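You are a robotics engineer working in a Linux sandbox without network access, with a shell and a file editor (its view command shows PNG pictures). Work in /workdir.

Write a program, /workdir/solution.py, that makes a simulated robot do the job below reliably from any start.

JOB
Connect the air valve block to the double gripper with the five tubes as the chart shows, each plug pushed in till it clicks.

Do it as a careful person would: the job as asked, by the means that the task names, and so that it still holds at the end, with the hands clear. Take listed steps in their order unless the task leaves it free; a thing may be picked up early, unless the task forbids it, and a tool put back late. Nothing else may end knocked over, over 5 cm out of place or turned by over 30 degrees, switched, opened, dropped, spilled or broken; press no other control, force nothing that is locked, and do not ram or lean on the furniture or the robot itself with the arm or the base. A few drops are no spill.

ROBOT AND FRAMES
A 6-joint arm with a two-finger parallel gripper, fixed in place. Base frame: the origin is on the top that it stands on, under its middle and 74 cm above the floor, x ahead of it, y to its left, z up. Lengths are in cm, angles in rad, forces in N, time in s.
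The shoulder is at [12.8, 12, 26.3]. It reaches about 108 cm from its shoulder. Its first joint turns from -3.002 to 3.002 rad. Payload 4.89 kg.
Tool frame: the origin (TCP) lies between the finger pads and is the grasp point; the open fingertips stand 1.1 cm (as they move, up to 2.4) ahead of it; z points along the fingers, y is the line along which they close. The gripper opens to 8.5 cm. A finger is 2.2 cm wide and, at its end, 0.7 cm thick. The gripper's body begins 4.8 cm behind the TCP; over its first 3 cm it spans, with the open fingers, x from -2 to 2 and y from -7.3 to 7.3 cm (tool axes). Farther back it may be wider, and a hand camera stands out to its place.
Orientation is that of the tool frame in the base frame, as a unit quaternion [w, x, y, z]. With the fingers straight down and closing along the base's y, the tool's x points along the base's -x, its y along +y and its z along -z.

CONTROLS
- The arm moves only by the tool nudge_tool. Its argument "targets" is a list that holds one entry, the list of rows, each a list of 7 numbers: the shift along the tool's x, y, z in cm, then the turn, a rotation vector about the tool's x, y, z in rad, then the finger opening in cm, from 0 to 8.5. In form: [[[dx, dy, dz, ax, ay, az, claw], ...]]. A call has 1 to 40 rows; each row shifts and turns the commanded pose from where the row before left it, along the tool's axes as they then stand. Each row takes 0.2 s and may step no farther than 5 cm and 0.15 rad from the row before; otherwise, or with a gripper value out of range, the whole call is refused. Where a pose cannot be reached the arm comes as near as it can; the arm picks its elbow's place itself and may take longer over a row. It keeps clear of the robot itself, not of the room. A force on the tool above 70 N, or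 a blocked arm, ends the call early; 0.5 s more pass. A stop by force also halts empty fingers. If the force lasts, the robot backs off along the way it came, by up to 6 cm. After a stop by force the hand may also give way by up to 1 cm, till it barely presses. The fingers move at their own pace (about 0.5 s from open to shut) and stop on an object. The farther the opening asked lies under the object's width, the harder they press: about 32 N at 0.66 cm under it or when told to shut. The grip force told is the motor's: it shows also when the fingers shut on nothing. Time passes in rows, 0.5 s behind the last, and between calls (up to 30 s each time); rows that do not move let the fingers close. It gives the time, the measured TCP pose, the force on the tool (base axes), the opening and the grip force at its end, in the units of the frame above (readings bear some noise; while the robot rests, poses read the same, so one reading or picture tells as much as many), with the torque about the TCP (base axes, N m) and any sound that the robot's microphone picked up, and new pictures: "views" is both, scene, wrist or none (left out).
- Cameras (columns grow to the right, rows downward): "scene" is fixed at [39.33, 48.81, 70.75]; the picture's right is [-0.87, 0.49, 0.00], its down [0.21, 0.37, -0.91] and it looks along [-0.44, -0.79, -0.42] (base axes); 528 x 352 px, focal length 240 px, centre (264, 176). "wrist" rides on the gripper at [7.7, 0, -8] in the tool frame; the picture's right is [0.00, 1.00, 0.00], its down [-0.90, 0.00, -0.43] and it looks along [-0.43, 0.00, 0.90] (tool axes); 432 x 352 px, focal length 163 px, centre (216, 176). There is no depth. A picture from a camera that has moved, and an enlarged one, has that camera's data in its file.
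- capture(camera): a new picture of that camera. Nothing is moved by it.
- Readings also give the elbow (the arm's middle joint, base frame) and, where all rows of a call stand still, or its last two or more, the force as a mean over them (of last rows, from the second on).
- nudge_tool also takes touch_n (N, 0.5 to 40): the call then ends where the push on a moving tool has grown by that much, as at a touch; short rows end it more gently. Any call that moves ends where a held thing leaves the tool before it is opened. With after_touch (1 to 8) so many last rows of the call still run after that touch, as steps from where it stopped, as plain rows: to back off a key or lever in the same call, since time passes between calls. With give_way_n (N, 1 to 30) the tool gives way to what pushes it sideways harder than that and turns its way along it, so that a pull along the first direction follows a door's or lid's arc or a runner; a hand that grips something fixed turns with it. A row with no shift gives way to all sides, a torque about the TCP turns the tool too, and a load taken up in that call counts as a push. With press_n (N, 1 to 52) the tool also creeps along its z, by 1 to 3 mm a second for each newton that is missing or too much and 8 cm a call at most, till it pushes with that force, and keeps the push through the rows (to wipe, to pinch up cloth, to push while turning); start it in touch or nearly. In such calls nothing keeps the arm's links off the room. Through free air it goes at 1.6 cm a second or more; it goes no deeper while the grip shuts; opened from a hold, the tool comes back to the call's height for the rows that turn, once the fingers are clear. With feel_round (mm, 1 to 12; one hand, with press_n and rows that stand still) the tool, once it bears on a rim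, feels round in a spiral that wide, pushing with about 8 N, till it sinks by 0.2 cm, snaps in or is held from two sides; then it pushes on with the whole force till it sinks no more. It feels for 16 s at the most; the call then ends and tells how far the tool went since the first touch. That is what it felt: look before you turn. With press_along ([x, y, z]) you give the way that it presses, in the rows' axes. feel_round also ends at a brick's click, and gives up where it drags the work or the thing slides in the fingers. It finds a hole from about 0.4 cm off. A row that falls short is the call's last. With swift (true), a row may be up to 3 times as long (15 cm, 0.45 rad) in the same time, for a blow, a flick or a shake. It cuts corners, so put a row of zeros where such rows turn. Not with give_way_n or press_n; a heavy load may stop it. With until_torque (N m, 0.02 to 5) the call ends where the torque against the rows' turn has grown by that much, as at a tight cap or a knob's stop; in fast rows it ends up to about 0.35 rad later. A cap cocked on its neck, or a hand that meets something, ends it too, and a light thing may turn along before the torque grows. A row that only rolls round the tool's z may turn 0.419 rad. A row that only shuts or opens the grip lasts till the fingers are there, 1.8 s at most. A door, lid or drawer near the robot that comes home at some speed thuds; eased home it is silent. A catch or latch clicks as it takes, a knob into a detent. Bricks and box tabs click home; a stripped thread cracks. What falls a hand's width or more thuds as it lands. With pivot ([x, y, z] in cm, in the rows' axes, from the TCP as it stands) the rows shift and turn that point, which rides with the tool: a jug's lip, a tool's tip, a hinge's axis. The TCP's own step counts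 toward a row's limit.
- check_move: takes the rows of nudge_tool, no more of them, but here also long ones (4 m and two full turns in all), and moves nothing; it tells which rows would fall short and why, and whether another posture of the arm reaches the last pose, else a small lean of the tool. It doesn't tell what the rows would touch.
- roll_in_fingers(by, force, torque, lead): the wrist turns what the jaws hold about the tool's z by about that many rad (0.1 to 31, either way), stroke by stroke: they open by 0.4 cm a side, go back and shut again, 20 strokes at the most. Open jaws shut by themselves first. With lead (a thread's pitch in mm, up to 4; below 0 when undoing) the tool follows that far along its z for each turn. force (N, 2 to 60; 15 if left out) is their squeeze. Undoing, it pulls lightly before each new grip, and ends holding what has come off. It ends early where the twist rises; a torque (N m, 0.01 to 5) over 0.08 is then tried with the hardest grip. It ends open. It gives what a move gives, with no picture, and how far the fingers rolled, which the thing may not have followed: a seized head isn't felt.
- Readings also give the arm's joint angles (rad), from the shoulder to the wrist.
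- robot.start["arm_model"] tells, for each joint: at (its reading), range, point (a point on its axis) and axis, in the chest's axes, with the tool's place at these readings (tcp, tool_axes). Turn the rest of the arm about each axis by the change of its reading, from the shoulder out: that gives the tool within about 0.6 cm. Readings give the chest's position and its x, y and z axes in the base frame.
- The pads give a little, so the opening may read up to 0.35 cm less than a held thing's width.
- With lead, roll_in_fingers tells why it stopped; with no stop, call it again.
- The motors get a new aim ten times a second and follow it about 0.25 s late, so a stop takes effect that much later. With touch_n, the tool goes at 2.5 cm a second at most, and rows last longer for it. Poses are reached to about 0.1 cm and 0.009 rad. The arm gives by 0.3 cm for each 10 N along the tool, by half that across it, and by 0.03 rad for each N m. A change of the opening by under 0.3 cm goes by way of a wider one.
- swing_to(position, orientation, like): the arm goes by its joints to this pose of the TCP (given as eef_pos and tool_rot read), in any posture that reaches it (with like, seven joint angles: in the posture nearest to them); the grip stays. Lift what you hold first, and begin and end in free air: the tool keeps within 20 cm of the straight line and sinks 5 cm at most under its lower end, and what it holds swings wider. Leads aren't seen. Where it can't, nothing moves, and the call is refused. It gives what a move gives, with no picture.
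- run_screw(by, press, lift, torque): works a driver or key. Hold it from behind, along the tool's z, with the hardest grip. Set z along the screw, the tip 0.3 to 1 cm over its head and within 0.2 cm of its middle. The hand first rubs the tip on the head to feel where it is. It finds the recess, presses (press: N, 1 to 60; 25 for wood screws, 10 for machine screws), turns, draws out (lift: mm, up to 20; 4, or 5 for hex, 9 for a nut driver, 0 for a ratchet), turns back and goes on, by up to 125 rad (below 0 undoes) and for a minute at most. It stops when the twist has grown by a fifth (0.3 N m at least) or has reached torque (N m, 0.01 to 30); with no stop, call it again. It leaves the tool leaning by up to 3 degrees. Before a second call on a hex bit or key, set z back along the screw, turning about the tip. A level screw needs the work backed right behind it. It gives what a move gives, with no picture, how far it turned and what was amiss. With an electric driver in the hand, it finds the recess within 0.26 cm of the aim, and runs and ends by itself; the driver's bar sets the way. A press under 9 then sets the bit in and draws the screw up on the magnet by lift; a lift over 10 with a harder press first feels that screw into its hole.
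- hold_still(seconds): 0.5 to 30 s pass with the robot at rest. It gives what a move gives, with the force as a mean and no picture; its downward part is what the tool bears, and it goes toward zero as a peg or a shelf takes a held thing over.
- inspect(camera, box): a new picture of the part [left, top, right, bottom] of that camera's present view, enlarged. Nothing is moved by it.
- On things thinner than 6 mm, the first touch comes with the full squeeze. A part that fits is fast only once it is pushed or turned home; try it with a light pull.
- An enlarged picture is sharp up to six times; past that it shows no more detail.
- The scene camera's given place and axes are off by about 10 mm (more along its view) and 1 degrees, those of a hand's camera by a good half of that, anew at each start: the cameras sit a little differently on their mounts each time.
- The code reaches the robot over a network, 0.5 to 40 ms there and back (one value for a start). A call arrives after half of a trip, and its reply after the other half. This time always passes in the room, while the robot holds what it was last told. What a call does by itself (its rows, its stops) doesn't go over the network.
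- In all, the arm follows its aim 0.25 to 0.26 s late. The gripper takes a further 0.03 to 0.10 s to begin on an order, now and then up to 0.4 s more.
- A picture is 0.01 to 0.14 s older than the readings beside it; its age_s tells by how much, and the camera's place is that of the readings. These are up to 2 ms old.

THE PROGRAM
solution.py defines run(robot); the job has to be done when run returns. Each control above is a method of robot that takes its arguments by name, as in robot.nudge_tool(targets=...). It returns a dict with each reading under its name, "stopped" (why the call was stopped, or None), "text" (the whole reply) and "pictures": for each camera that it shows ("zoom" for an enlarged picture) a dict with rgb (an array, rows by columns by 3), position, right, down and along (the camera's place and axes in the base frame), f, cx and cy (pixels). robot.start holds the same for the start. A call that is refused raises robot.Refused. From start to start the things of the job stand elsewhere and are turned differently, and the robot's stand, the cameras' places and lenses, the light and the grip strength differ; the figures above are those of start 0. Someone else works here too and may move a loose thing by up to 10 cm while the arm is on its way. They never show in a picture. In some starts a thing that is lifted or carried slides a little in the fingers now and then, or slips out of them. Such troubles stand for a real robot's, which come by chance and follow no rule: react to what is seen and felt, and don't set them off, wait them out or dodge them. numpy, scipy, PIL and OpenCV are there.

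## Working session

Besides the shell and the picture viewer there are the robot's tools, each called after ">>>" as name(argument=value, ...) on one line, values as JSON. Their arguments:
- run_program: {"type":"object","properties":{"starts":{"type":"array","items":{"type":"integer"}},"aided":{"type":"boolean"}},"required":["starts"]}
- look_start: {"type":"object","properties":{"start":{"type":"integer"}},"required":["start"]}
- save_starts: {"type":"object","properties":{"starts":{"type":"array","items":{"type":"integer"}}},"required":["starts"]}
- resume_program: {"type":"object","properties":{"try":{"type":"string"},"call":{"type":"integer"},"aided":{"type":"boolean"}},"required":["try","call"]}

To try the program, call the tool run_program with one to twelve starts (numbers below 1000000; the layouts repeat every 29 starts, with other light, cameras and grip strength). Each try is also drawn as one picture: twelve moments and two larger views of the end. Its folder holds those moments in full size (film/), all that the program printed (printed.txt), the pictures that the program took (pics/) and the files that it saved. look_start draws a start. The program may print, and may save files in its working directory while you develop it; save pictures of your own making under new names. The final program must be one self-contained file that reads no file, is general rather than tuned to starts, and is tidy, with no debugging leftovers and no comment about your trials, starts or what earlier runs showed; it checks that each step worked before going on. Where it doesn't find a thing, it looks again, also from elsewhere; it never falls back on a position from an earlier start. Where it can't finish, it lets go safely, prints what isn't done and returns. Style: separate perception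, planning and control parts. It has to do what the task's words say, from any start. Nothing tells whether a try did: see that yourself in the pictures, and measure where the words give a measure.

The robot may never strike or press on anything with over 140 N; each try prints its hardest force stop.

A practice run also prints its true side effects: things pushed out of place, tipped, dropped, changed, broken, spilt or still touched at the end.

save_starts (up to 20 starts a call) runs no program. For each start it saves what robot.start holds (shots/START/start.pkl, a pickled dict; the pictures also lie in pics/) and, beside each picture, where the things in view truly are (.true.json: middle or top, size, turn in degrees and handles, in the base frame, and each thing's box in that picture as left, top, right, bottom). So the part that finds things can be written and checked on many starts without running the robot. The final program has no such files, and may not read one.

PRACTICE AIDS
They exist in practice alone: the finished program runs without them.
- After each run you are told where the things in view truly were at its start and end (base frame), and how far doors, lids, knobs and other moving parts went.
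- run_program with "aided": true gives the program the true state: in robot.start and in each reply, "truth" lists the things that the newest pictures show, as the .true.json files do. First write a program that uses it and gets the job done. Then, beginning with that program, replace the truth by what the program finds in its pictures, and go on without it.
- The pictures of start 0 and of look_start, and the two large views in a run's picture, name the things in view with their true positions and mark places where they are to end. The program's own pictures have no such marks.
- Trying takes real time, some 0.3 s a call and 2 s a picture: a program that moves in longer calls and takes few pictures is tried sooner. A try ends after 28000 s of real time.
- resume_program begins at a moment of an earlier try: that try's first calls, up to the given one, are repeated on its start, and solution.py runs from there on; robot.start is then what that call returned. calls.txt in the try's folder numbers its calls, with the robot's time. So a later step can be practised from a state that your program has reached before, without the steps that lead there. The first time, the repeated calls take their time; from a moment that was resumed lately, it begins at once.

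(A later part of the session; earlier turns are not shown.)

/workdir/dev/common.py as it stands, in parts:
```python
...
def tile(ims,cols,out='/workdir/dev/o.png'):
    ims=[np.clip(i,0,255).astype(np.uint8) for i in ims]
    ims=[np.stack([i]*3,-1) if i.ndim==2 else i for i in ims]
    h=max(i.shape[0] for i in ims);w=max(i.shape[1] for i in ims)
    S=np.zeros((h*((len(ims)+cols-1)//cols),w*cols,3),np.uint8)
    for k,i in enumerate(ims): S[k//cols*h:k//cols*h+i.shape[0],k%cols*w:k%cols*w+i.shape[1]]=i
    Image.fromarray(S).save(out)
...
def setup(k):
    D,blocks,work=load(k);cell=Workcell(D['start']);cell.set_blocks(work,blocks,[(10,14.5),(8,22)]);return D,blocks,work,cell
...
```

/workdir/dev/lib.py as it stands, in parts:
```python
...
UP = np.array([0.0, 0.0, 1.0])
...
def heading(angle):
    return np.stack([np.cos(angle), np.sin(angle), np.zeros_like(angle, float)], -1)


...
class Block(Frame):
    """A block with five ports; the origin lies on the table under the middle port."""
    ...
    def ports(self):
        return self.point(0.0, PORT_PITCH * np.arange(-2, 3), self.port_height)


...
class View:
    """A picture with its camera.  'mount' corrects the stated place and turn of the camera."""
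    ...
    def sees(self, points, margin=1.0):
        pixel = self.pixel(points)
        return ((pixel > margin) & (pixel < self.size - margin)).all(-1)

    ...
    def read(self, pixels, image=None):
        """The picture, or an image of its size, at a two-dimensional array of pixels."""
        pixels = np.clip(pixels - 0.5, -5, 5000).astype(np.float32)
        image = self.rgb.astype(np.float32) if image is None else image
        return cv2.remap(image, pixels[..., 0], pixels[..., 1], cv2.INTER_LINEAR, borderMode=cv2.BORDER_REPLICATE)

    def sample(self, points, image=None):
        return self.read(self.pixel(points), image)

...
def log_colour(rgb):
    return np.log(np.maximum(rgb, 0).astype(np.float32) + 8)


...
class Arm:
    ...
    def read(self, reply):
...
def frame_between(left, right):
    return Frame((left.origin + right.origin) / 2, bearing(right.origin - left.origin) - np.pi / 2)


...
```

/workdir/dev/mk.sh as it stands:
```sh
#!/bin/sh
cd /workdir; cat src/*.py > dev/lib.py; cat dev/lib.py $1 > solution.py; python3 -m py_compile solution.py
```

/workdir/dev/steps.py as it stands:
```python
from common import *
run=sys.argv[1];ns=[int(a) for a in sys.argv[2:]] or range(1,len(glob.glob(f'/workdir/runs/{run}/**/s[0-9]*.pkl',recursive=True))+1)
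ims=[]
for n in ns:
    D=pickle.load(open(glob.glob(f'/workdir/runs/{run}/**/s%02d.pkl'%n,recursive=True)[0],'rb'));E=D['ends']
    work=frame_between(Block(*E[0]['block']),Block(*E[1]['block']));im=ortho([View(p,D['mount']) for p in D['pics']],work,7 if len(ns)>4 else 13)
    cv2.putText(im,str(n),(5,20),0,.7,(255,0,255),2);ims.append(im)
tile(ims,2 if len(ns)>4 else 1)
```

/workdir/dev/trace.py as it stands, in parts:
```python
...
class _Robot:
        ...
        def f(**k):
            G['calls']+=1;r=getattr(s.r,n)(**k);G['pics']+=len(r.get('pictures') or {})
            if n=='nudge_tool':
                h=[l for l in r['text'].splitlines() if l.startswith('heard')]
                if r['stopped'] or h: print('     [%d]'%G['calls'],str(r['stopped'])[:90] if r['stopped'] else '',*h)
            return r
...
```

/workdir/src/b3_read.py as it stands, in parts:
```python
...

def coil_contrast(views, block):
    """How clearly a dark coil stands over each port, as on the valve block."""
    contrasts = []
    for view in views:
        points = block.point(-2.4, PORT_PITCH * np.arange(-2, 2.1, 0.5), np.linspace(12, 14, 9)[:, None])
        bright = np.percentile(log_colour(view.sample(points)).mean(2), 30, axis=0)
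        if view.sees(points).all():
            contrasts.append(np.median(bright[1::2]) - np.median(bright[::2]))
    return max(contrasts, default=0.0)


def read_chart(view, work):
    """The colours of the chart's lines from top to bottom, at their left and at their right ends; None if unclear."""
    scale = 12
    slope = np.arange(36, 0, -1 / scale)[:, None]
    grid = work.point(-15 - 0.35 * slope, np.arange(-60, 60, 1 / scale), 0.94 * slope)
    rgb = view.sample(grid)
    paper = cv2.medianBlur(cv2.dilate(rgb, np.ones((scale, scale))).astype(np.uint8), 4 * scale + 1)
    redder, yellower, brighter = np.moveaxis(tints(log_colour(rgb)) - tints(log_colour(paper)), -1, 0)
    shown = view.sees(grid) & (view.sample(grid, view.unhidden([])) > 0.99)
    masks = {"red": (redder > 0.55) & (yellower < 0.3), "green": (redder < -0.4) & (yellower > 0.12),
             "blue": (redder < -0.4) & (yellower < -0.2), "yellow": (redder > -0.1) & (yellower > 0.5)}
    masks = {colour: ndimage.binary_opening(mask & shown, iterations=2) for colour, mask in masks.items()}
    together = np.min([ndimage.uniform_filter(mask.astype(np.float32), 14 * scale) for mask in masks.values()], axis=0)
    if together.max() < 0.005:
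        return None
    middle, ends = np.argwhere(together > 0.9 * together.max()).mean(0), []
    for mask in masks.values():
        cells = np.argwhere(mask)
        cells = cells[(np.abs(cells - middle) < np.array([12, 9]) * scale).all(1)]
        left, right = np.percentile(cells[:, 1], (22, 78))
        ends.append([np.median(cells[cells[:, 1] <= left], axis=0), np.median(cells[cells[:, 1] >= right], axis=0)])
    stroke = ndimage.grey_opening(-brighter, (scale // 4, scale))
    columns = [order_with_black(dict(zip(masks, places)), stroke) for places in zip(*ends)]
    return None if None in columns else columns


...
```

>>> run_program(starts=[4], aided=true)

```text
start 4: the program ran to its end; ended at 1798 s after 840 calls; force stops 0; side effects: pressed on al head with the arm or base; picture: runs/014_start4/film.png
truly, at the start (base frame, cm): blue air tube middle [46.1, -46.6, 0.4]; blue tube plug middle [45.6, -16.2, 0.7], turned 8.0 degrees; red air tube middle [45.9, -36.0, 0.4]; red tube plug middle [45.3, -66.6, 0.7], turned -179.0 degrees; red tube plug middle [47.1, -5.4, 0.7], turned 2.0 degrees; green air tube middle [41.6, -43.8, 0.3]; green tube plug middle [41.7, -13.1, 0.7], turned 0.0 degrees; yellow air tube middle [45.8, -33.8, 0.3]; yellow tube plug middle [49.1, -64.3, 0.7], turned 3.0 degrees; yellow tube plug middle [42.0, -3.3, 0.7], turned -174.0 degrees; black air tube middle [34.9, -42.3, 0.3]; black tube plug middle [33.6, -11.6, 0.7], turned 3.0 degrees
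truly, at the end (base frame, cm): blue air tube middle [43.9, -46.1, 2.1]; blue tube plug middle [30.2, -37.4, 4.8], turned 89.0 degrees; red air tube middle [43.0, -48.1, 2.0]; red tube plug middle [30.2, -33.2, 4.8], turned 90.0 degrees; green air tube middle [45.1, -39.5, 1.8]; green tube plug middle [30.2, -50.6, 4.8], turned 92.0 degrees; yellow air tube middle [46.5, -31.7, 1.0]; yellow tube plug middle [35.0, -45.9, 0.7], turned -27.0 degrees; black air tube middle [43.4, -39.2, 1.8]; air line chart middle [3.9, -66.5, 13.3], turned 83.0 degrees
79 -3.53  0.    0.  ] 
     [743] stopped in row 6: the arm was blocked (forearm on something outside); the commanded pose i
Trying again: the fingers have met something on the way down.
== step 39 [750 1603s] yellow1 @[5.36 1.73] -2.09 move | unseen []
   grasp yellow1 @[5.32 1.95] -2.16 G(-1 0.25 0.0 0.55 2.6) [ 5.75  2.58  2.74 -2.16 -0.25  0.  ]
     [754] stopped in row 12: the arm was blocked (forearm on something outside); the commanded pose 
Trying again: the fingers have met something on the way down.
== step 40 [761 1628s] yellow1 @[5.36 1.73] -2.09 move | unseen []
   grasp yellow1 @[5.34 1.93] -2.16 G(-1 0.25 0.0 0.55 2.6) [ 5.76  2.57  2.74 -2.16 -0.25  0.  ]
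     [765] stopped in row 12: the arm was blocked (forearm on something outside); the commanded pose 
Trying again: the fingers have met something on the way down.
== step 41 [772 1654s] yellow1 @[5.36 1.73] -2.09 move | unseen []
   grasp yellow1 @[5.33 1.92] -2.15 G(-1 0.25 0.0 0.55 2.6) [ 5.75  2.56  2.74 -2.15 -0.25  0.  ]
     [776] stopped in row 13: the arm was blocked (forearm on something outside); the commanded pose 
Trying again: the fingers have met something on the way down.
== step 42 [783 1679s] yellow1 @[5.36 1.73] -2.09 drag | unseen []
[783 1679s] pinch  -> [15.42  2.78  2.49 -3.23  0.    0.  ] [ 44.86 -41.25   0.2 ] [-10.06  -1.06   0.  ] 
[783 1679s] drag_goal  -> [13.    7.28  2.79 -2.43  0.    0.  ] 
[790 1696s] close_on  -> None w 0.26 F [0.03 0.02 0.27]
     [793] stopped in row 12: the arm was blocked (forearm on something outside); the commanded pose 
== step 43 [801 1718s] yellow1 @[ 4.86 -2.33] -1.75 connect | unseen []
   grasp yellow1 @[ 4.87 -2.17] -1.69 G(-1 0.25 0.0 0.55 2.6) [ 4.96 -1.41  2.74 -1.69 -0.25  0.  ]
Trying again: the fingers have met something on the way down.
== step 44 [812 1741s] yellow1 @[ 4.86 -2.33] -1.75 connect | unseen []
   grasp yellow1 @[ 4.87 -2.14] -1.69 G(-1 0.25 0.0 0.55 2.6) [ 4.96 -1.38  2.74 -1.69 -0.25  0.  ]
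     [816] stopped in row 14: the arm was blocked (forearm on something outside); the commanded pose 
Trying again: the fingers have met something on the way down.
== step 45 [823 1765s] yellow1 @[ 4.86 -2.33] -1.75 move | unseen []
   grasp yellow1 @[ 4.84 -2.24] -1.69 G(-1 0.00 0.0 0.55 2.6) [ 4.87 -2.04  2.54 -1.69 -0.    0.  ]
[835 1785s] close_on  -> None w 1.33 F [-0.11 -0.09 -0.09]
[835 1785s] laying_pose  -> [ 8.5   0.2   2.54 -1.57 -0.    0.  ] 
END seated 9 steps 45 calls 840 pics 187 clock 1797.7 real 2886
```

```bash
cd /workdir; grep -v "^\[.*close_on" runs/014_start4/printed.txt | cut -c1-210 | head -120; python3 dev/steps.py 014_start4 1 2 3 4 5 6 7 8 9 10 11 12
```

```text
[7 11s] find_tubes  -> [ 32.69 -38.72] 0.047 
[20 47s] measure_blocks  -> [ 29.45 -59.03] 0.005 [ 29.44 -29.03] 0.005 
[25 74s] read_chart  ->   
== step 1 [31 88s] red1 @[ 15.86 -22.14] -1.57 move | unseen []
   grasp red1 @[ 15.84 -22.13] -1.55 G(1 0.00 0.2 0.22 2.6) [ 16.27 -21.92   2.83   1.59   0.     0.2 ]
[39 110s] laying_pose  -> [ 19.09 -26.82   2.87   1.12   0.     0.  ] 
== step 2 [50 132s] yellow1 @[ 19.48 -19.81] -1.57 connect | unseen []
   grasp yellow1 @[ 19.65 -19.85] -1.52 None
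Trying again: the yellow plug does not lie free.
== step 3 [58 151s] blue0 @[16.26 27.44] 1.75 connect | unseen []
   grasp blue0 @[16.23 27.4 ] 1.72 G(1 0.62 0.1 0.38 2.0) [16.21 25.98  2.89 -1.43  0.62  0.1 ]
(-0.68 3N)(-0.82 5N)(-0.97 9N)(-1.18 9N)     [76]  heard: snap
(-1.38 9N)(-1.38 -2N)(-1.38 -5N)(-1.38 -8N)[80 201s] stands_pull  -> True w 1.38 F [-3.6  1.1  2.8]
[80 201s] push_home  -> True w 1.38 F [-3.6  1.1  2.8]
== step 4 [88 213s] yellow1 @[ 19.72 -19.71] -1.57 connect | unseen []
   grasp yellow1 @[ 19.64 -19.89] -1.54 None
Trying again: the yellow plug does not lie free.
== step 5 [96 228s] yellow1 @[ 19.63 -19.71] -1.57 move | unseen []
   grasp yellow1 @[ 19.67 -19.88] -1.53 G(-1 0.00 0.0 0.24 2.6) [ 19.66 -19.68   2.85  -1.53  -0.     0.  ]
[104 250s] laying_pose  -> [ 9.25  0.2   2.85 -1.57 -0.    0.  ] 
== step 6 [115 279s] red1 @[ 19.78 -27.84] -1.75 connect | unseen []
   grasp red1 @[ 19.85 -27.93] -1.72 G(-1 0.25 0.0 0.55 2.6) [ 19.97 -27.17   2.74  -1.72  -0.25   0.  ]
(-0.60 4N)(-0.90 4N)(-1.00 8N)(-1.10 12N)     [136]  heard: snap
(-1.44 9N)(-1.44 -1N)(-1.44 -6N)(-1.43 -8N)[140 331s] stands_pull  -> True w 1.36 F [-3.6  3.  -0.2]
[140 331s] push_home  -> True w 1.36 F [-3.6  3.  -0.2]
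== step 7 [148 346s] yellow1 @[ 8.13 -1.04] -2.27 connect | unseen []
   grasp yellow1 @[ 8.12 -0.89] -2.21 G(-1 0.25 0.0 0.55 2.6) [ 8.57 -0.27  2.74 -2.21 -0.25  0.  ]
     [152] stopped in row 13: the arm was blocked (forearm on something outside); the commanded pose 
Trying again: the fingers have met something on the way down.
== step 8 [159 373s] yellow1 @[ 8.13 -1.04] -2.27 connect | unseen []
   grasp yellow1 @[ 8.11 -0.92] -2.21 G(-1 0.25 0.0 0.55 2.6) [ 8.57 -0.31  2.74 -2.21 -0.25  0.  ]
     [163] stopped in row 13: the arm was blocked; the commanded pose is now the measured one
Trying again: the fingers have met something on the way down.
== step 9 [170 400s] yellow1 @[ 7.98 -0.9 ] -2.27 move | unseen []
   grasp yellow1 @[ 8.1  -0.89] -2.21 G(-1 0.00 0.0 0.55 2.6) [ 8.22 -0.73  2.54 -2.21 -0.    0.  ]
[180 422s] laying_pose  -> [ 8.5  -7.3   2.54 -1.57 -0.    0.  ] 
== step 10 [191 445s] yellow1 @[ 8.53 -7.44] -1.57 connect | unseen []
   grasp yellow1 @[ 8.45 -7.39] -1.58 G(-1 0.25 0.0 0.55 2.6) [ 8.46 -6.62  2.74 -1.58 -0.25  0.  ]
     [199] stopped in row 5: the arm was blocked (forearm on something outside); the commanded pose i
Trying again: the fingers have met something on the way down.
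== step 11 [206 476s] yellow1 @[ 8.43 -7.59] -1.57 connect | unseen []
   grasp yellow1 @[ 8.43 -7.36] -1.59 G(-1 0.25 0.0 0.55 2.6) [ 8.44 -6.6   2.74 -1.59 -0.25  0.  ]
     [214] stopped in row 4: the arm was blocked (forearm on something outside); the commanded pose i
Trying again: the fingers have met something on the way down.
== step 12 [221 507s] yellow1 @[ 8.53 -7.59] -1.57 move | unseen []
   grasp yellow1 @[ 8.45 -7.34] -1.58 G(-1 0.00 0.0 0.55 2.6) [ 8.45 -7.14  2.54 -1.58 -0.    0.  ]
[232 529s] laying_pose  -> [ 9.25  0.2   2.54 -1.57 -0.    0.  ] 
== step 13 [243 552s] yellow1 @[ 7.84 -0.7 ] -2.09 connect | unseen []
   grasp yellow1 @[ 7.81 -0.63] -2.12 G(-1 0.25 0.0 0.55 2.6) [ 8.21  0.02  2.74 -2.12 -0.25  0.  ]
     [247] stopped in row 12: the arm was blocked (forearm on something outside); the commanded pose 
Trying again: the fingers have met something on the way down.
== step 14 [254 580s] yellow1 @[ 7.83 -0.75] -2.09 connect | unseen []
   grasp yellow1 @[ 7.8 -0.6] -2.12 G(-1 0.25 0.0 0.55 2.6) [ 8.2   0.05  2.74 -2.12 -0.25  0.  ]
     [258] stopped in row 12: the arm was blocked (forearm on something outside); the commanded pose 
Trying again: the fingers have met something on the way down.
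== step 15 [265 608s] yellow1 @[ 7.83 -0.75] -2.09 move | unseen []
   grasp yellow1 @[ 7.79 -0.58] -2.12 G(-1 0.25 0.0 0.55 2.6) [ 8.19  0.07  2.74 -2.12 -0.25  0.  ]
     [269] stopped in row 12: the arm was blocked (forearm on something outside); the commanded pose 
Trying again: the fingers have met something on the way down.
== step 16 [276 635s] red0 @[18.74 29.17] 1.75 connect | unseen []
   grasp red0 @[18.67 29.09] 1.73 G(1 0.62 0.0 0.55 2.6) [18.89 27.7   2.73 -1.41  0.62  0.  ]
(-0.62 3N)(-0.81 4N)(-0.95 8N)(-1.19 10N)     [294]  heard: snap
(-1.42 9N)(-1.43 -2N)(-1.42 -6N)[297 682s] stands_pull  -> True w 1.30 F [-4.  -0.2  0.5]
[297 682s] push_home  -> True w 1.30 F [-4.  -0.2  0.5]
== step 17 [305 693s] green0 @[12.19 30.51] 1.57 connect | unseen []
   grasp green0 @[12.23 30.53] 1.59 G(1 0.62 0.0 0.55 2.6) [12.25 29.12  2.73 -1.56  0.62  0.  ]
(-0.58 3N)(-0.77 4N)(-0.95 9N)(-1.19 10N)     [326]  heard: snap
(-1.41 9N)(-1.42 -2N)(-1.42 -6N)[329 744s] stands_pull  -> True w 1.37 F [-2.1 -0.5  0.3]
[329 744s] push_home  -> True w 1.37 F [-2.1 -0.5  0.3]
== step 18 [337 756s] yellow0 @[11.3  44.43] 1.75 connect | unseen []
   grasp yellow0 @[11.3  44.18] 1.71 G(1 0.62 0.0 0.55 2.6) [11.49 42.79  2.73 -1.43  0.62  0.  ]
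(-0.72 4N)(-0.84 8N)(-0.96 12N)     [354]  heard: snap
(-1.26 9N)(-1.26 -0N)(-1.28 -6N)(-1.26 -9N)[358 808s] stands_pull  -> True w 1.32 F [-3.9  3.7  1. ]
[358 808s] push_home  -> True w 1.32 F [-3.9  3.7  1. ]
== step 19 [366 819s] green1 @[ 12.2  -29.33] -1.40 move | unseen []
   grasp green1 @[ 12.14 -29.28] -1.45 G(1 0.00 0.2 0.22 2.6) [ 12.55 -29.03   2.83   1.69   0.     0.2 ]
[376 839s] laying_pose  -> [ 19.09 -26.82   2.87   1.12   0.     0.  ] 
== step 20 [387 861s] green1 @[ 19.13 -28.29] -1.57 connect | unseen []
   grasp green1 @[ 19.22 -28.3 ] -1.64 G(-1 0.25 0.0 0.55 2.6) [ 19.27 -27.54   2.74  -1.64  -0.25   0.  ]
(-0.55 3N)(-0.78 6N)(-0.89 9N)(-1.14 9N)     [405]  heard: snap
(-1.38 9N)(-1.38 -2N)(-1.38 -6N)(-1.37 -8N)[409 913s] stands_pull  -> True w 1.31 F [-2.5  3.8  2.6]
[409 913s] push_home  -> True w 1.31 F [-2.5  3.8  2.6]
== step 21 [417 928s] blue1 @[ 15.47 -32.05] -1.57 move | unseen []
   grasp blue1 @[ 15.44 -32.06] -1.63 G(-1 0.00 0.0 0.55 2.6) [ 15.45 -31.86   2.54  -1.63  -0.     0.  ]
[428 950s] laying_pose  -> [ 19.09 -31.32   2.54  -2.02  -0.     0.  ] 
== step 22 [439 973s] blue1 @[ 19.13 -31.41] -2.09 connect | unseen []
   grasp blue1 @[ 19.18 -31.45] -2.06 G(-1 0.25 0.0 0.55 2.6) [ 19.54 -30.78   2.74  -2.06  -0.25   0.  ]
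(-0.66 3N)(-0.87 6N)(-0.96 9N)(-1.04 12N)     [459]  heard: snap
(-1.42 9N)(-1.42 -2N)(-1.42 -8N)[462 1022s] stands_pull  -> True w 1.37 F [-2.7  3.2 -0.9]
[462 1022s] push_home  -> True w 1.37 F [-2.7  3.2 -0.9]
== step 23 [470 1037s] black0 @[ 4.17 31.95] 1.57 move | unseen []
   grasp black0 @[ 4.15 31.96] 1.64 G(-1 0.00 0.0 0.55 2.6) [ 4.16 31.76  2.54  1.64 -0.    0.  ]
[480 1054s] laying_pose  -> [ 4.75 34.3   2.54  1.57 -0.    0.  ] 
== step 24 [491 1076s] black1 @[  6.65 -25.96] -1.57 drag | unseen []
[491 1076s] pinch  -> [  6.51 -14.33   2.63  -1.39   0.15   0.  ] [ 36.   -58.59   0.2 ] [  0.09 -11.4    0.  ] 
[491 1076s] drag_goal  -> [ 12.93 -18.84   2.93  -1.25   0.15   0.  ] 
== step 25 [512 1115s] black1 @[  8.43 -29.28] -2.09 move | unseen []
   grasp black1 @[  8.36 -29.15] -2.11 G(1 0.00 0.1 0.38 2.6) [  8.64 -29.08   2.7    1.03   0.     0.1 ]
[523 1135s] laying_pose  -> [ 15.34 -31.32   2.71   1.12   0.     0.  ] 
== step 26 [534 1157s] black0 @[ 5.36 26.2 ] 1.57 move | unseen []
   grasp black0 @[ 5.31 26.1 ] 1.67 G(-1 0.00 0.1 0.38 2.6) [ 5.53 25.92  2.7   1.67 -0.    0.1 ]
[542 1173s] laying_pose  -> [ 7.75 25.3   2.71  1.57 -0.    0.  ] 
== step 27 [553 1193s] black0 @[ 8.18 25.8 ] 1.57 connect | unseen []
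   grasp black0 @[ 8.02 25.76] 1.54 G(1 0.62 0.0 0.55 2.6) [ 7.98 24.36  2.73 -1.6   0.62  0.  ]
(-0.64 3N)(-0.78 6N)(-0.91 11N)(-1.14 9N)     [576]  heard: snap
(-1.32 11N)(-1.32 1N)(-1.30 -9N)[579 1240s] stands_pull  -> True w 1.34 F [-0.4 -0.1  1.2]
[579 1240s] push_home  -> True w 1.34 F [-0.4 -0.1  1.2]
== step 28 [587 1250s] black1 @[ 15.37 -30.27] -1.57 move | unseen []
   grasp black1 @[ 15.41 -30.21] -1.59 G(1 0.00 0.1 0.38 2.6) [ 15.62 -30.01   2.7    1.56   0.     0.1 ]
[595 1265s] laying_pose  -> [ 18.34 -25.32   2.71   1.12   0.     0.  ] 
== step 29 [606 1287s] black1 @[ 18.59 -25.71] -1.92 connect | unseen []
   grasp black1 @[ 18.57 -25.71] -1.93 G(-1 0.25 0.0 0.55 2.6) [ 18.84 -24.99   2.74  -1.93  -0.25   0.  ]
(-0.62 3N)(-0.74 5N)(-0.87 9N)(-0.98 13N)     [626]  heard: snap
(-1.35 9N)(-1.35 -3N)(-1.36 -6N)[629 1335s] stands_pull  -> True w 1.37 F [-3.2 -0.2  0.7]
[629 1335s] push_home  -> True w 1.37 F [-3.2 -0.2  0.7]
== step 30 [637 1350s] yellow1 @[ 8.78 -1.19] -2.27 drag | unseen []
[637 1350s] pinch  -> [12.43  1.67  2.49 -3.38  0.    0.  ] [ 41.87 -42.36   0.2 ] [-3.66 -2.86  0.  ] 
[637 1350s] drag_goal  -> [ 9.    4.67  2.79 -2.98  0.    0.  ] 
     [650] stopped in row 10: the arm was blocked (forearm on something outside); the commanded pose 
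== step 31 [658 1392s] yellow1 @[5.36 1.73] -2.09 connect | unseen []
```

View /workdir/dev/o.png

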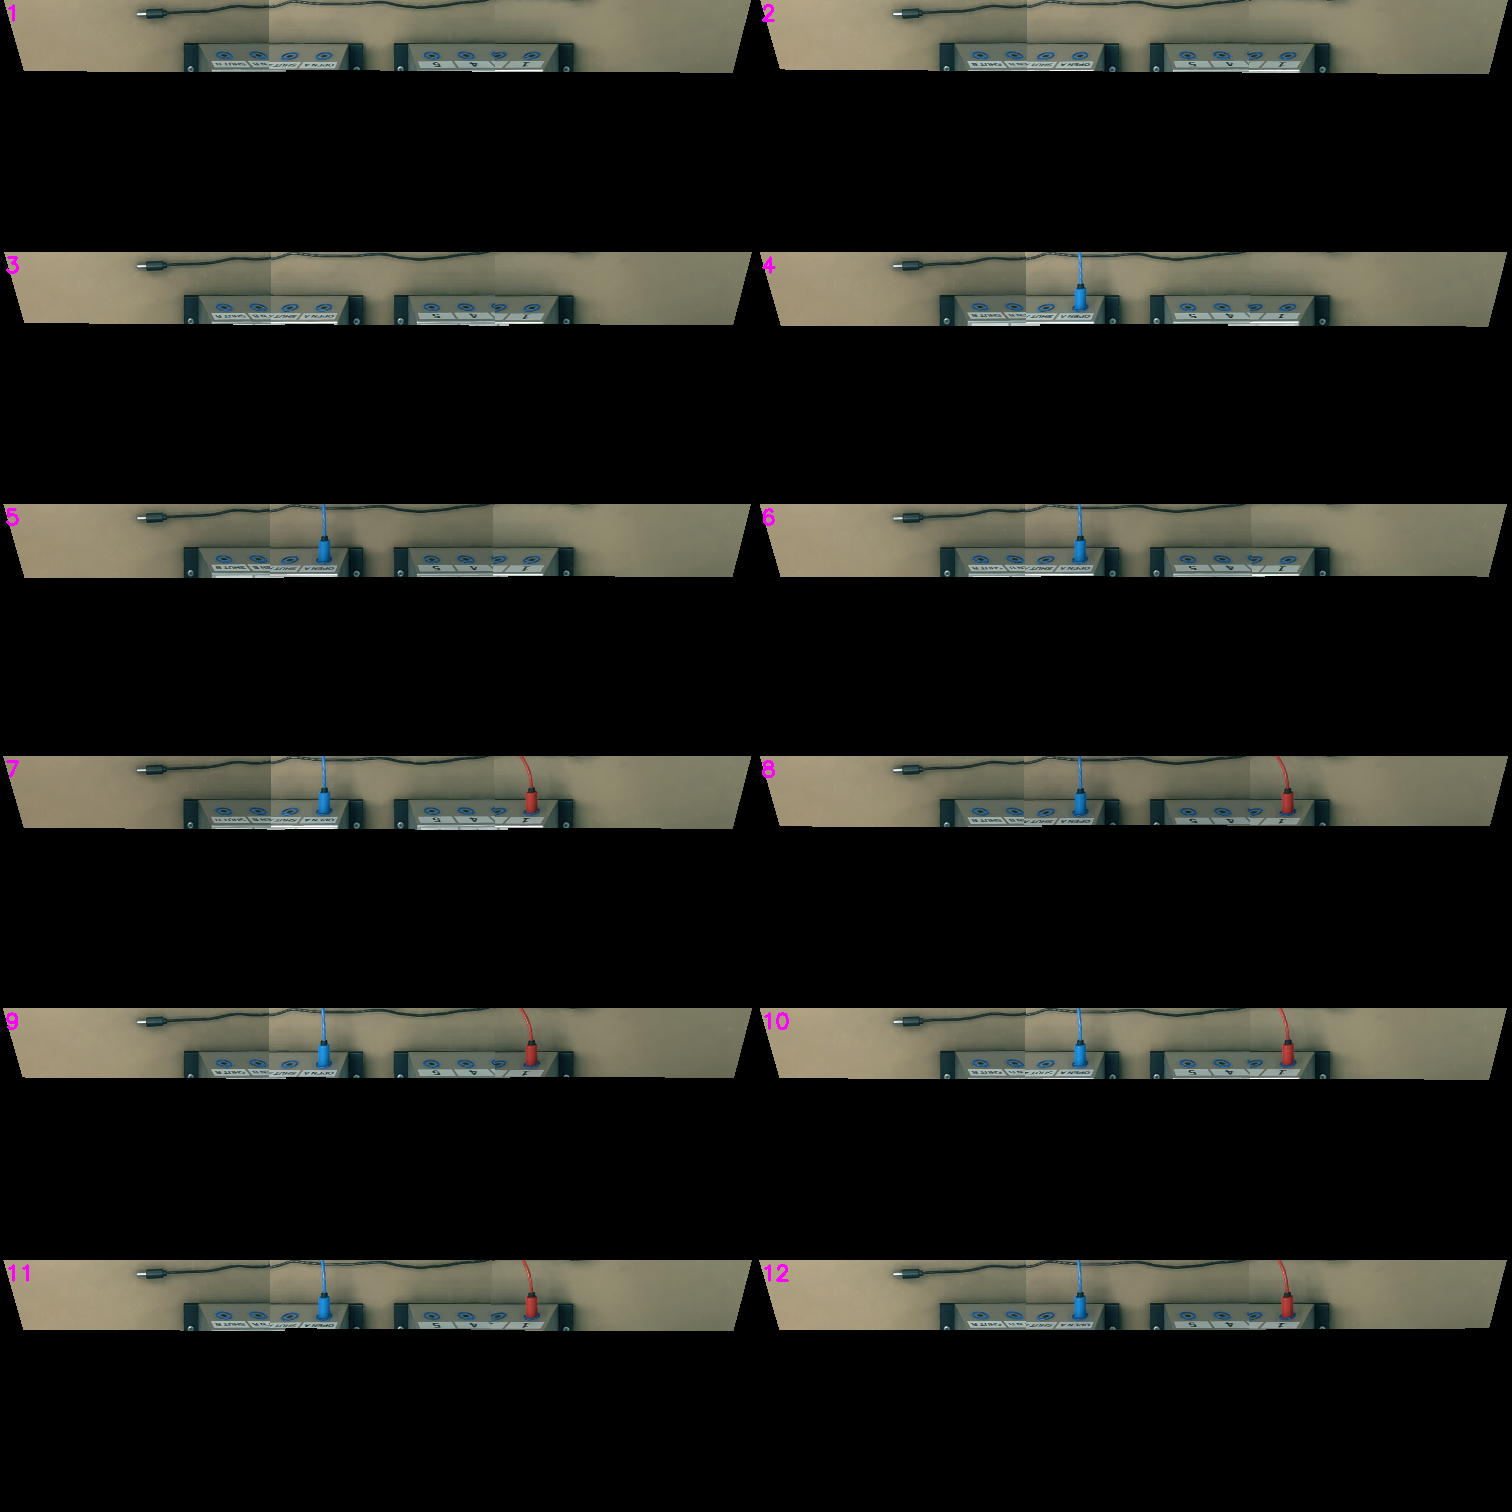

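```bash
cd /workdir && ls -l --time-style=full-iso runs/009_start*/printed.txt runs/010_start1[0-3]/printed.txt runs/008*/printed.txt| awk '{print $7,$9}'; ls runs/014_start4/pics | head -30 | tr '\n' ' '; sed -n 1,90p runs/014_start4/calls.txt | cut -c1-60 | paste - - - | column -t -s$'\t' | head -40
cat > dev/t23.py <<'E'
from common import *
F=sorted(glob.glob('/workdir/runs/014_start4/pics/*.png'));print([f[-20:] for f in F[:16]])
tile([np.array(Image.open(f).convert('RGB'))[:352,:432] for f in F[2:14]],4)
E
python3 dev/t23.py
```

```text
18:30:11.381784882 runs/008_start13/printed.txt
18:30:09.725784824 runs/008_start5/printed.txt
18:36:20.561797605 runs/009_start0/printed.txt
18:36:26.889797823 runs/009_start1/printed.txt
18:36:16.869797478 runs/009_start2/printed.txt
18:36:25.349797770 runs/009_start3/printed.txt
18:36:27.821797855 runs/009_start4/printed.txt
18:36:25.977797792 runs/009_start5/printed.txt
18:36:16.441797463 runs/009_start6/printed.txt
18:36:40.705798299 runs/009_start7/printed.txt
18:36:21.801797648 runs/009_start8/printed.txt
18:36:37.409798186 runs/009_start9/printed.txt
18:44:13.061813890 runs/010_start10/printed.txt
18:44:18.601814080 runs/010_start11/printed.txt
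18:43:59.229813413 runs/010_start12/printed.txt
18:44:11.733813844 runs/010_start13/printed.txt
000_scene.json 000_scene.png 000_wrist.json 000_wrist.png 002_zoom.json 002_zoom.png 003_zoom.json 003_zoom.png 006_zoom.json 006_zoom.png 008_zoom.json 008_zoom.png 011_zoom.json 011_zoom.png 013_zoom.json 013_zoom.png 017_zoom.json 017_zoom.png 019_zoom.json 019_zoom.png 022_zoom.json 022_zoom.png 024_zoom.json 024_zoom.png 028_zoom.json 028_zoom.png 031_zoom.json 031_zoom.png 034_zoom.json 034_zoom.png ['4/pics/000_scene.png', '4/pics/000_wrist.png', 't4/pics/002_zoom.png', 't4/pics/003_zoom.png', 't4/pics/006_zoom.png', 't4/pics/008_zoom.png', 't4/pics/011_zoom.png', 't4/pics/013_zoom.png', 't4/pics/017_zoom.png', 't4/pics/019_zoom.png', 't4/pics/022_zoom.png', 't4/pics/024_zoom.png', 't4/pics/028_zoom.png', 't4/pics/031_zoom.png', 't4/pics/034_zoom.png', 't4/pics/036_zoom.png']bash: column: command not found
```

View /workdir/dev/o.png

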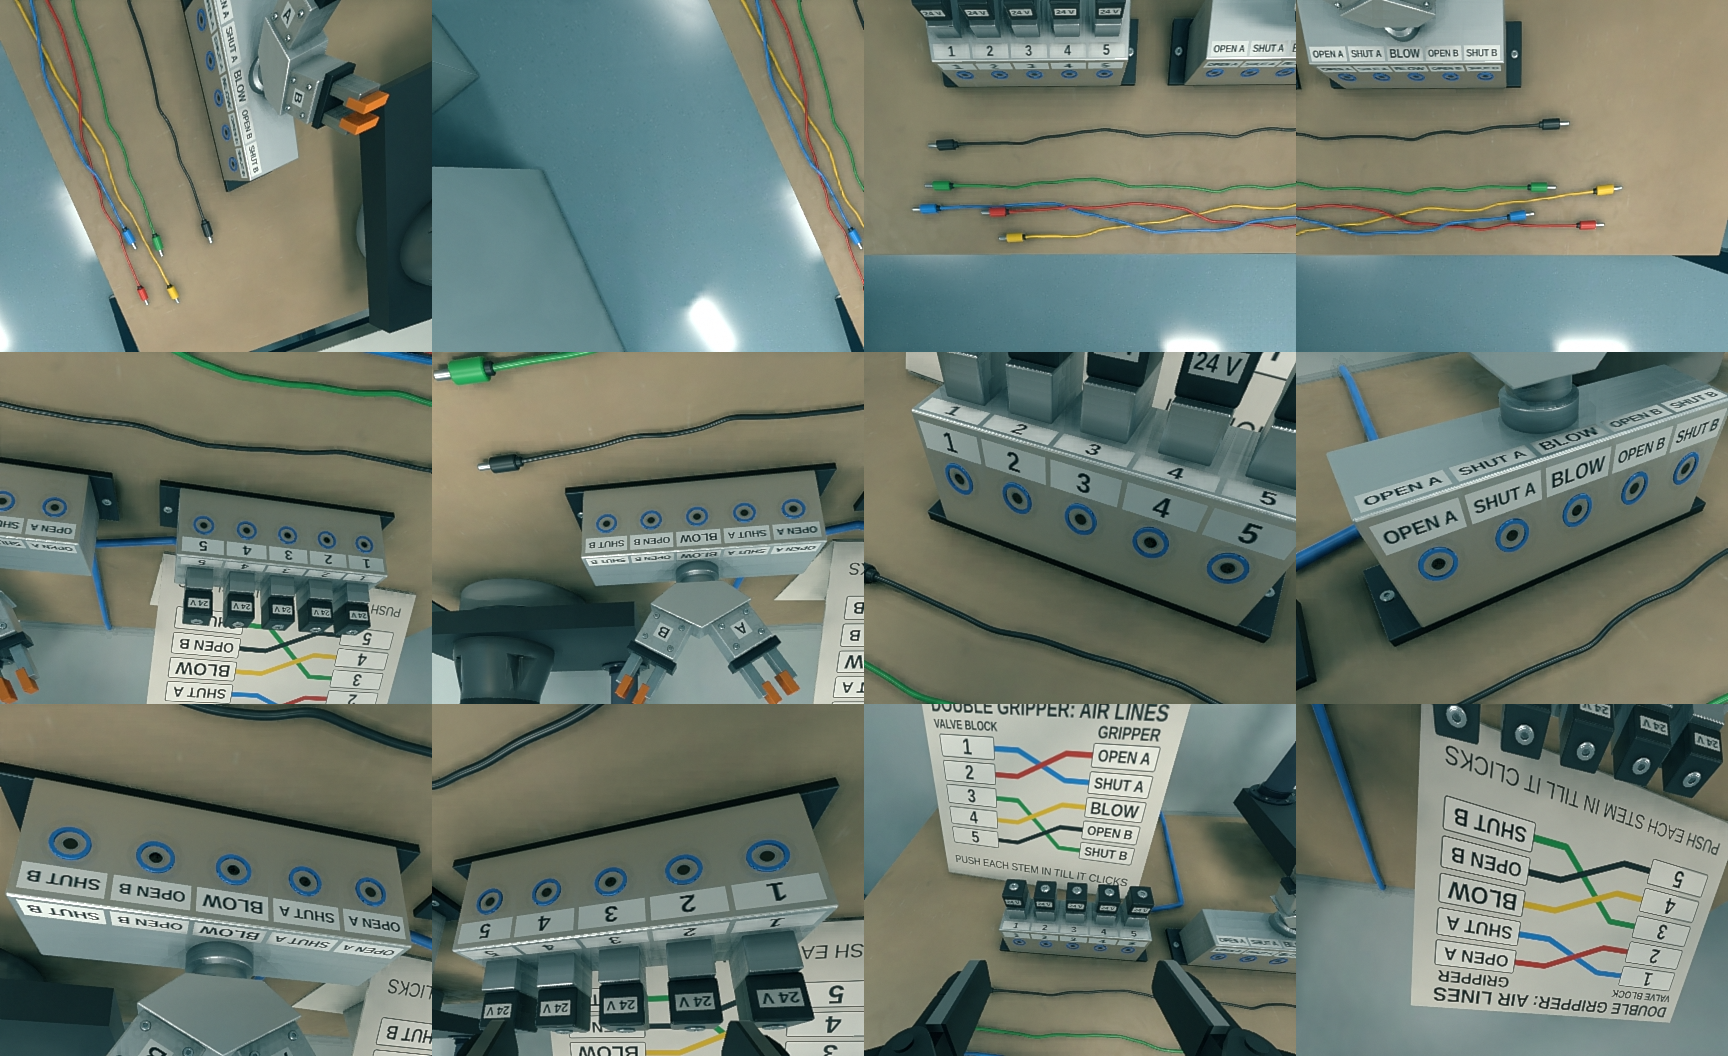

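```bash
cd /workdir && python3 - <<'E'
s=open('src/b3_read.py').read()
a=s.index("def coil_contrast");b=s.index("def read_chart")
s=s[:a]+'''def lettering(views, block):
    """The share of ink towards the sides of a block's port labels: words have some there, digits have none."""
    shares = []
    aside, height = np.meshgrid(np.r_[-1.4:-0.7:15j, 0.7:1.4:15j], np.linspace(6.75, 7.45, 10))
    for view, port in itertools.product(views, block.ports()):
        points = port * [1, 1, 0] + aside[..., None] * block.along + height[..., None] * UP
        if view.sees(points).all():
            bright = log_colour(view.sample(points)).mean(2)
            shares.append(np.mean(bright < np.percentile(bright, 90) - 0.3))
    return np.median(shares)


'''+s[b:]
open('src/b3_read.py','w').write(s)
s=open('dev/steps.py').read()
s=s.replace("work=frame_between(Block(*E[0]['block']),Block(*E[1]['block']))","B=[Block(*E[i]['block']) for i in (0,1)];B.sort(key=lambda b:b.origin@B[0].along if 0 else b.origin@heading(E[0]['block'][1]+np.pi/2));work=frame_between(*B)")
open('dev/steps.py','w').write(s)
E
sh dev/mk.sh; cat > dev/t21.py <<'E'
from common import *
for k in range(20):
    D,blocks,work,cell=setup(k)
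    V=[View(p,D['mount']) for p in D['cal']]
    print(k,[round(float(lettering(V,b)),2) for b in blocks],end='; ')
E
python3 dev/t21.py; python3 dev/steps.py 014_start4 1 2 4 7 17 18 19 21 23 25 28 30
```

```text
0 [0.0, 0.33]; 1 [0.0, 0.33]; 2 [0.0, 0.35]; 3 [0.0, 0.31]; 4 [0.0, 0.33]; 5 [0.0, 0.32]; 6 [0.0, 0.34]; 7 [0.0, 0.33]; 8 [0.0, 0.33]; 9 [0.0, 0.34]; 10 [0.0, 0.32]; 11 [0.0, 0.28]; 12 [0.0, 0.31]; 13 [0.0, 0.28]; 14 [0.0, 0.33]; 15 [0.0, 0.34]; 16 [0.0, 0.34]; 17 [0.0, 0.34]; 18 [0.0, 0.32]; 19 [0.0, 0.35]; 
```

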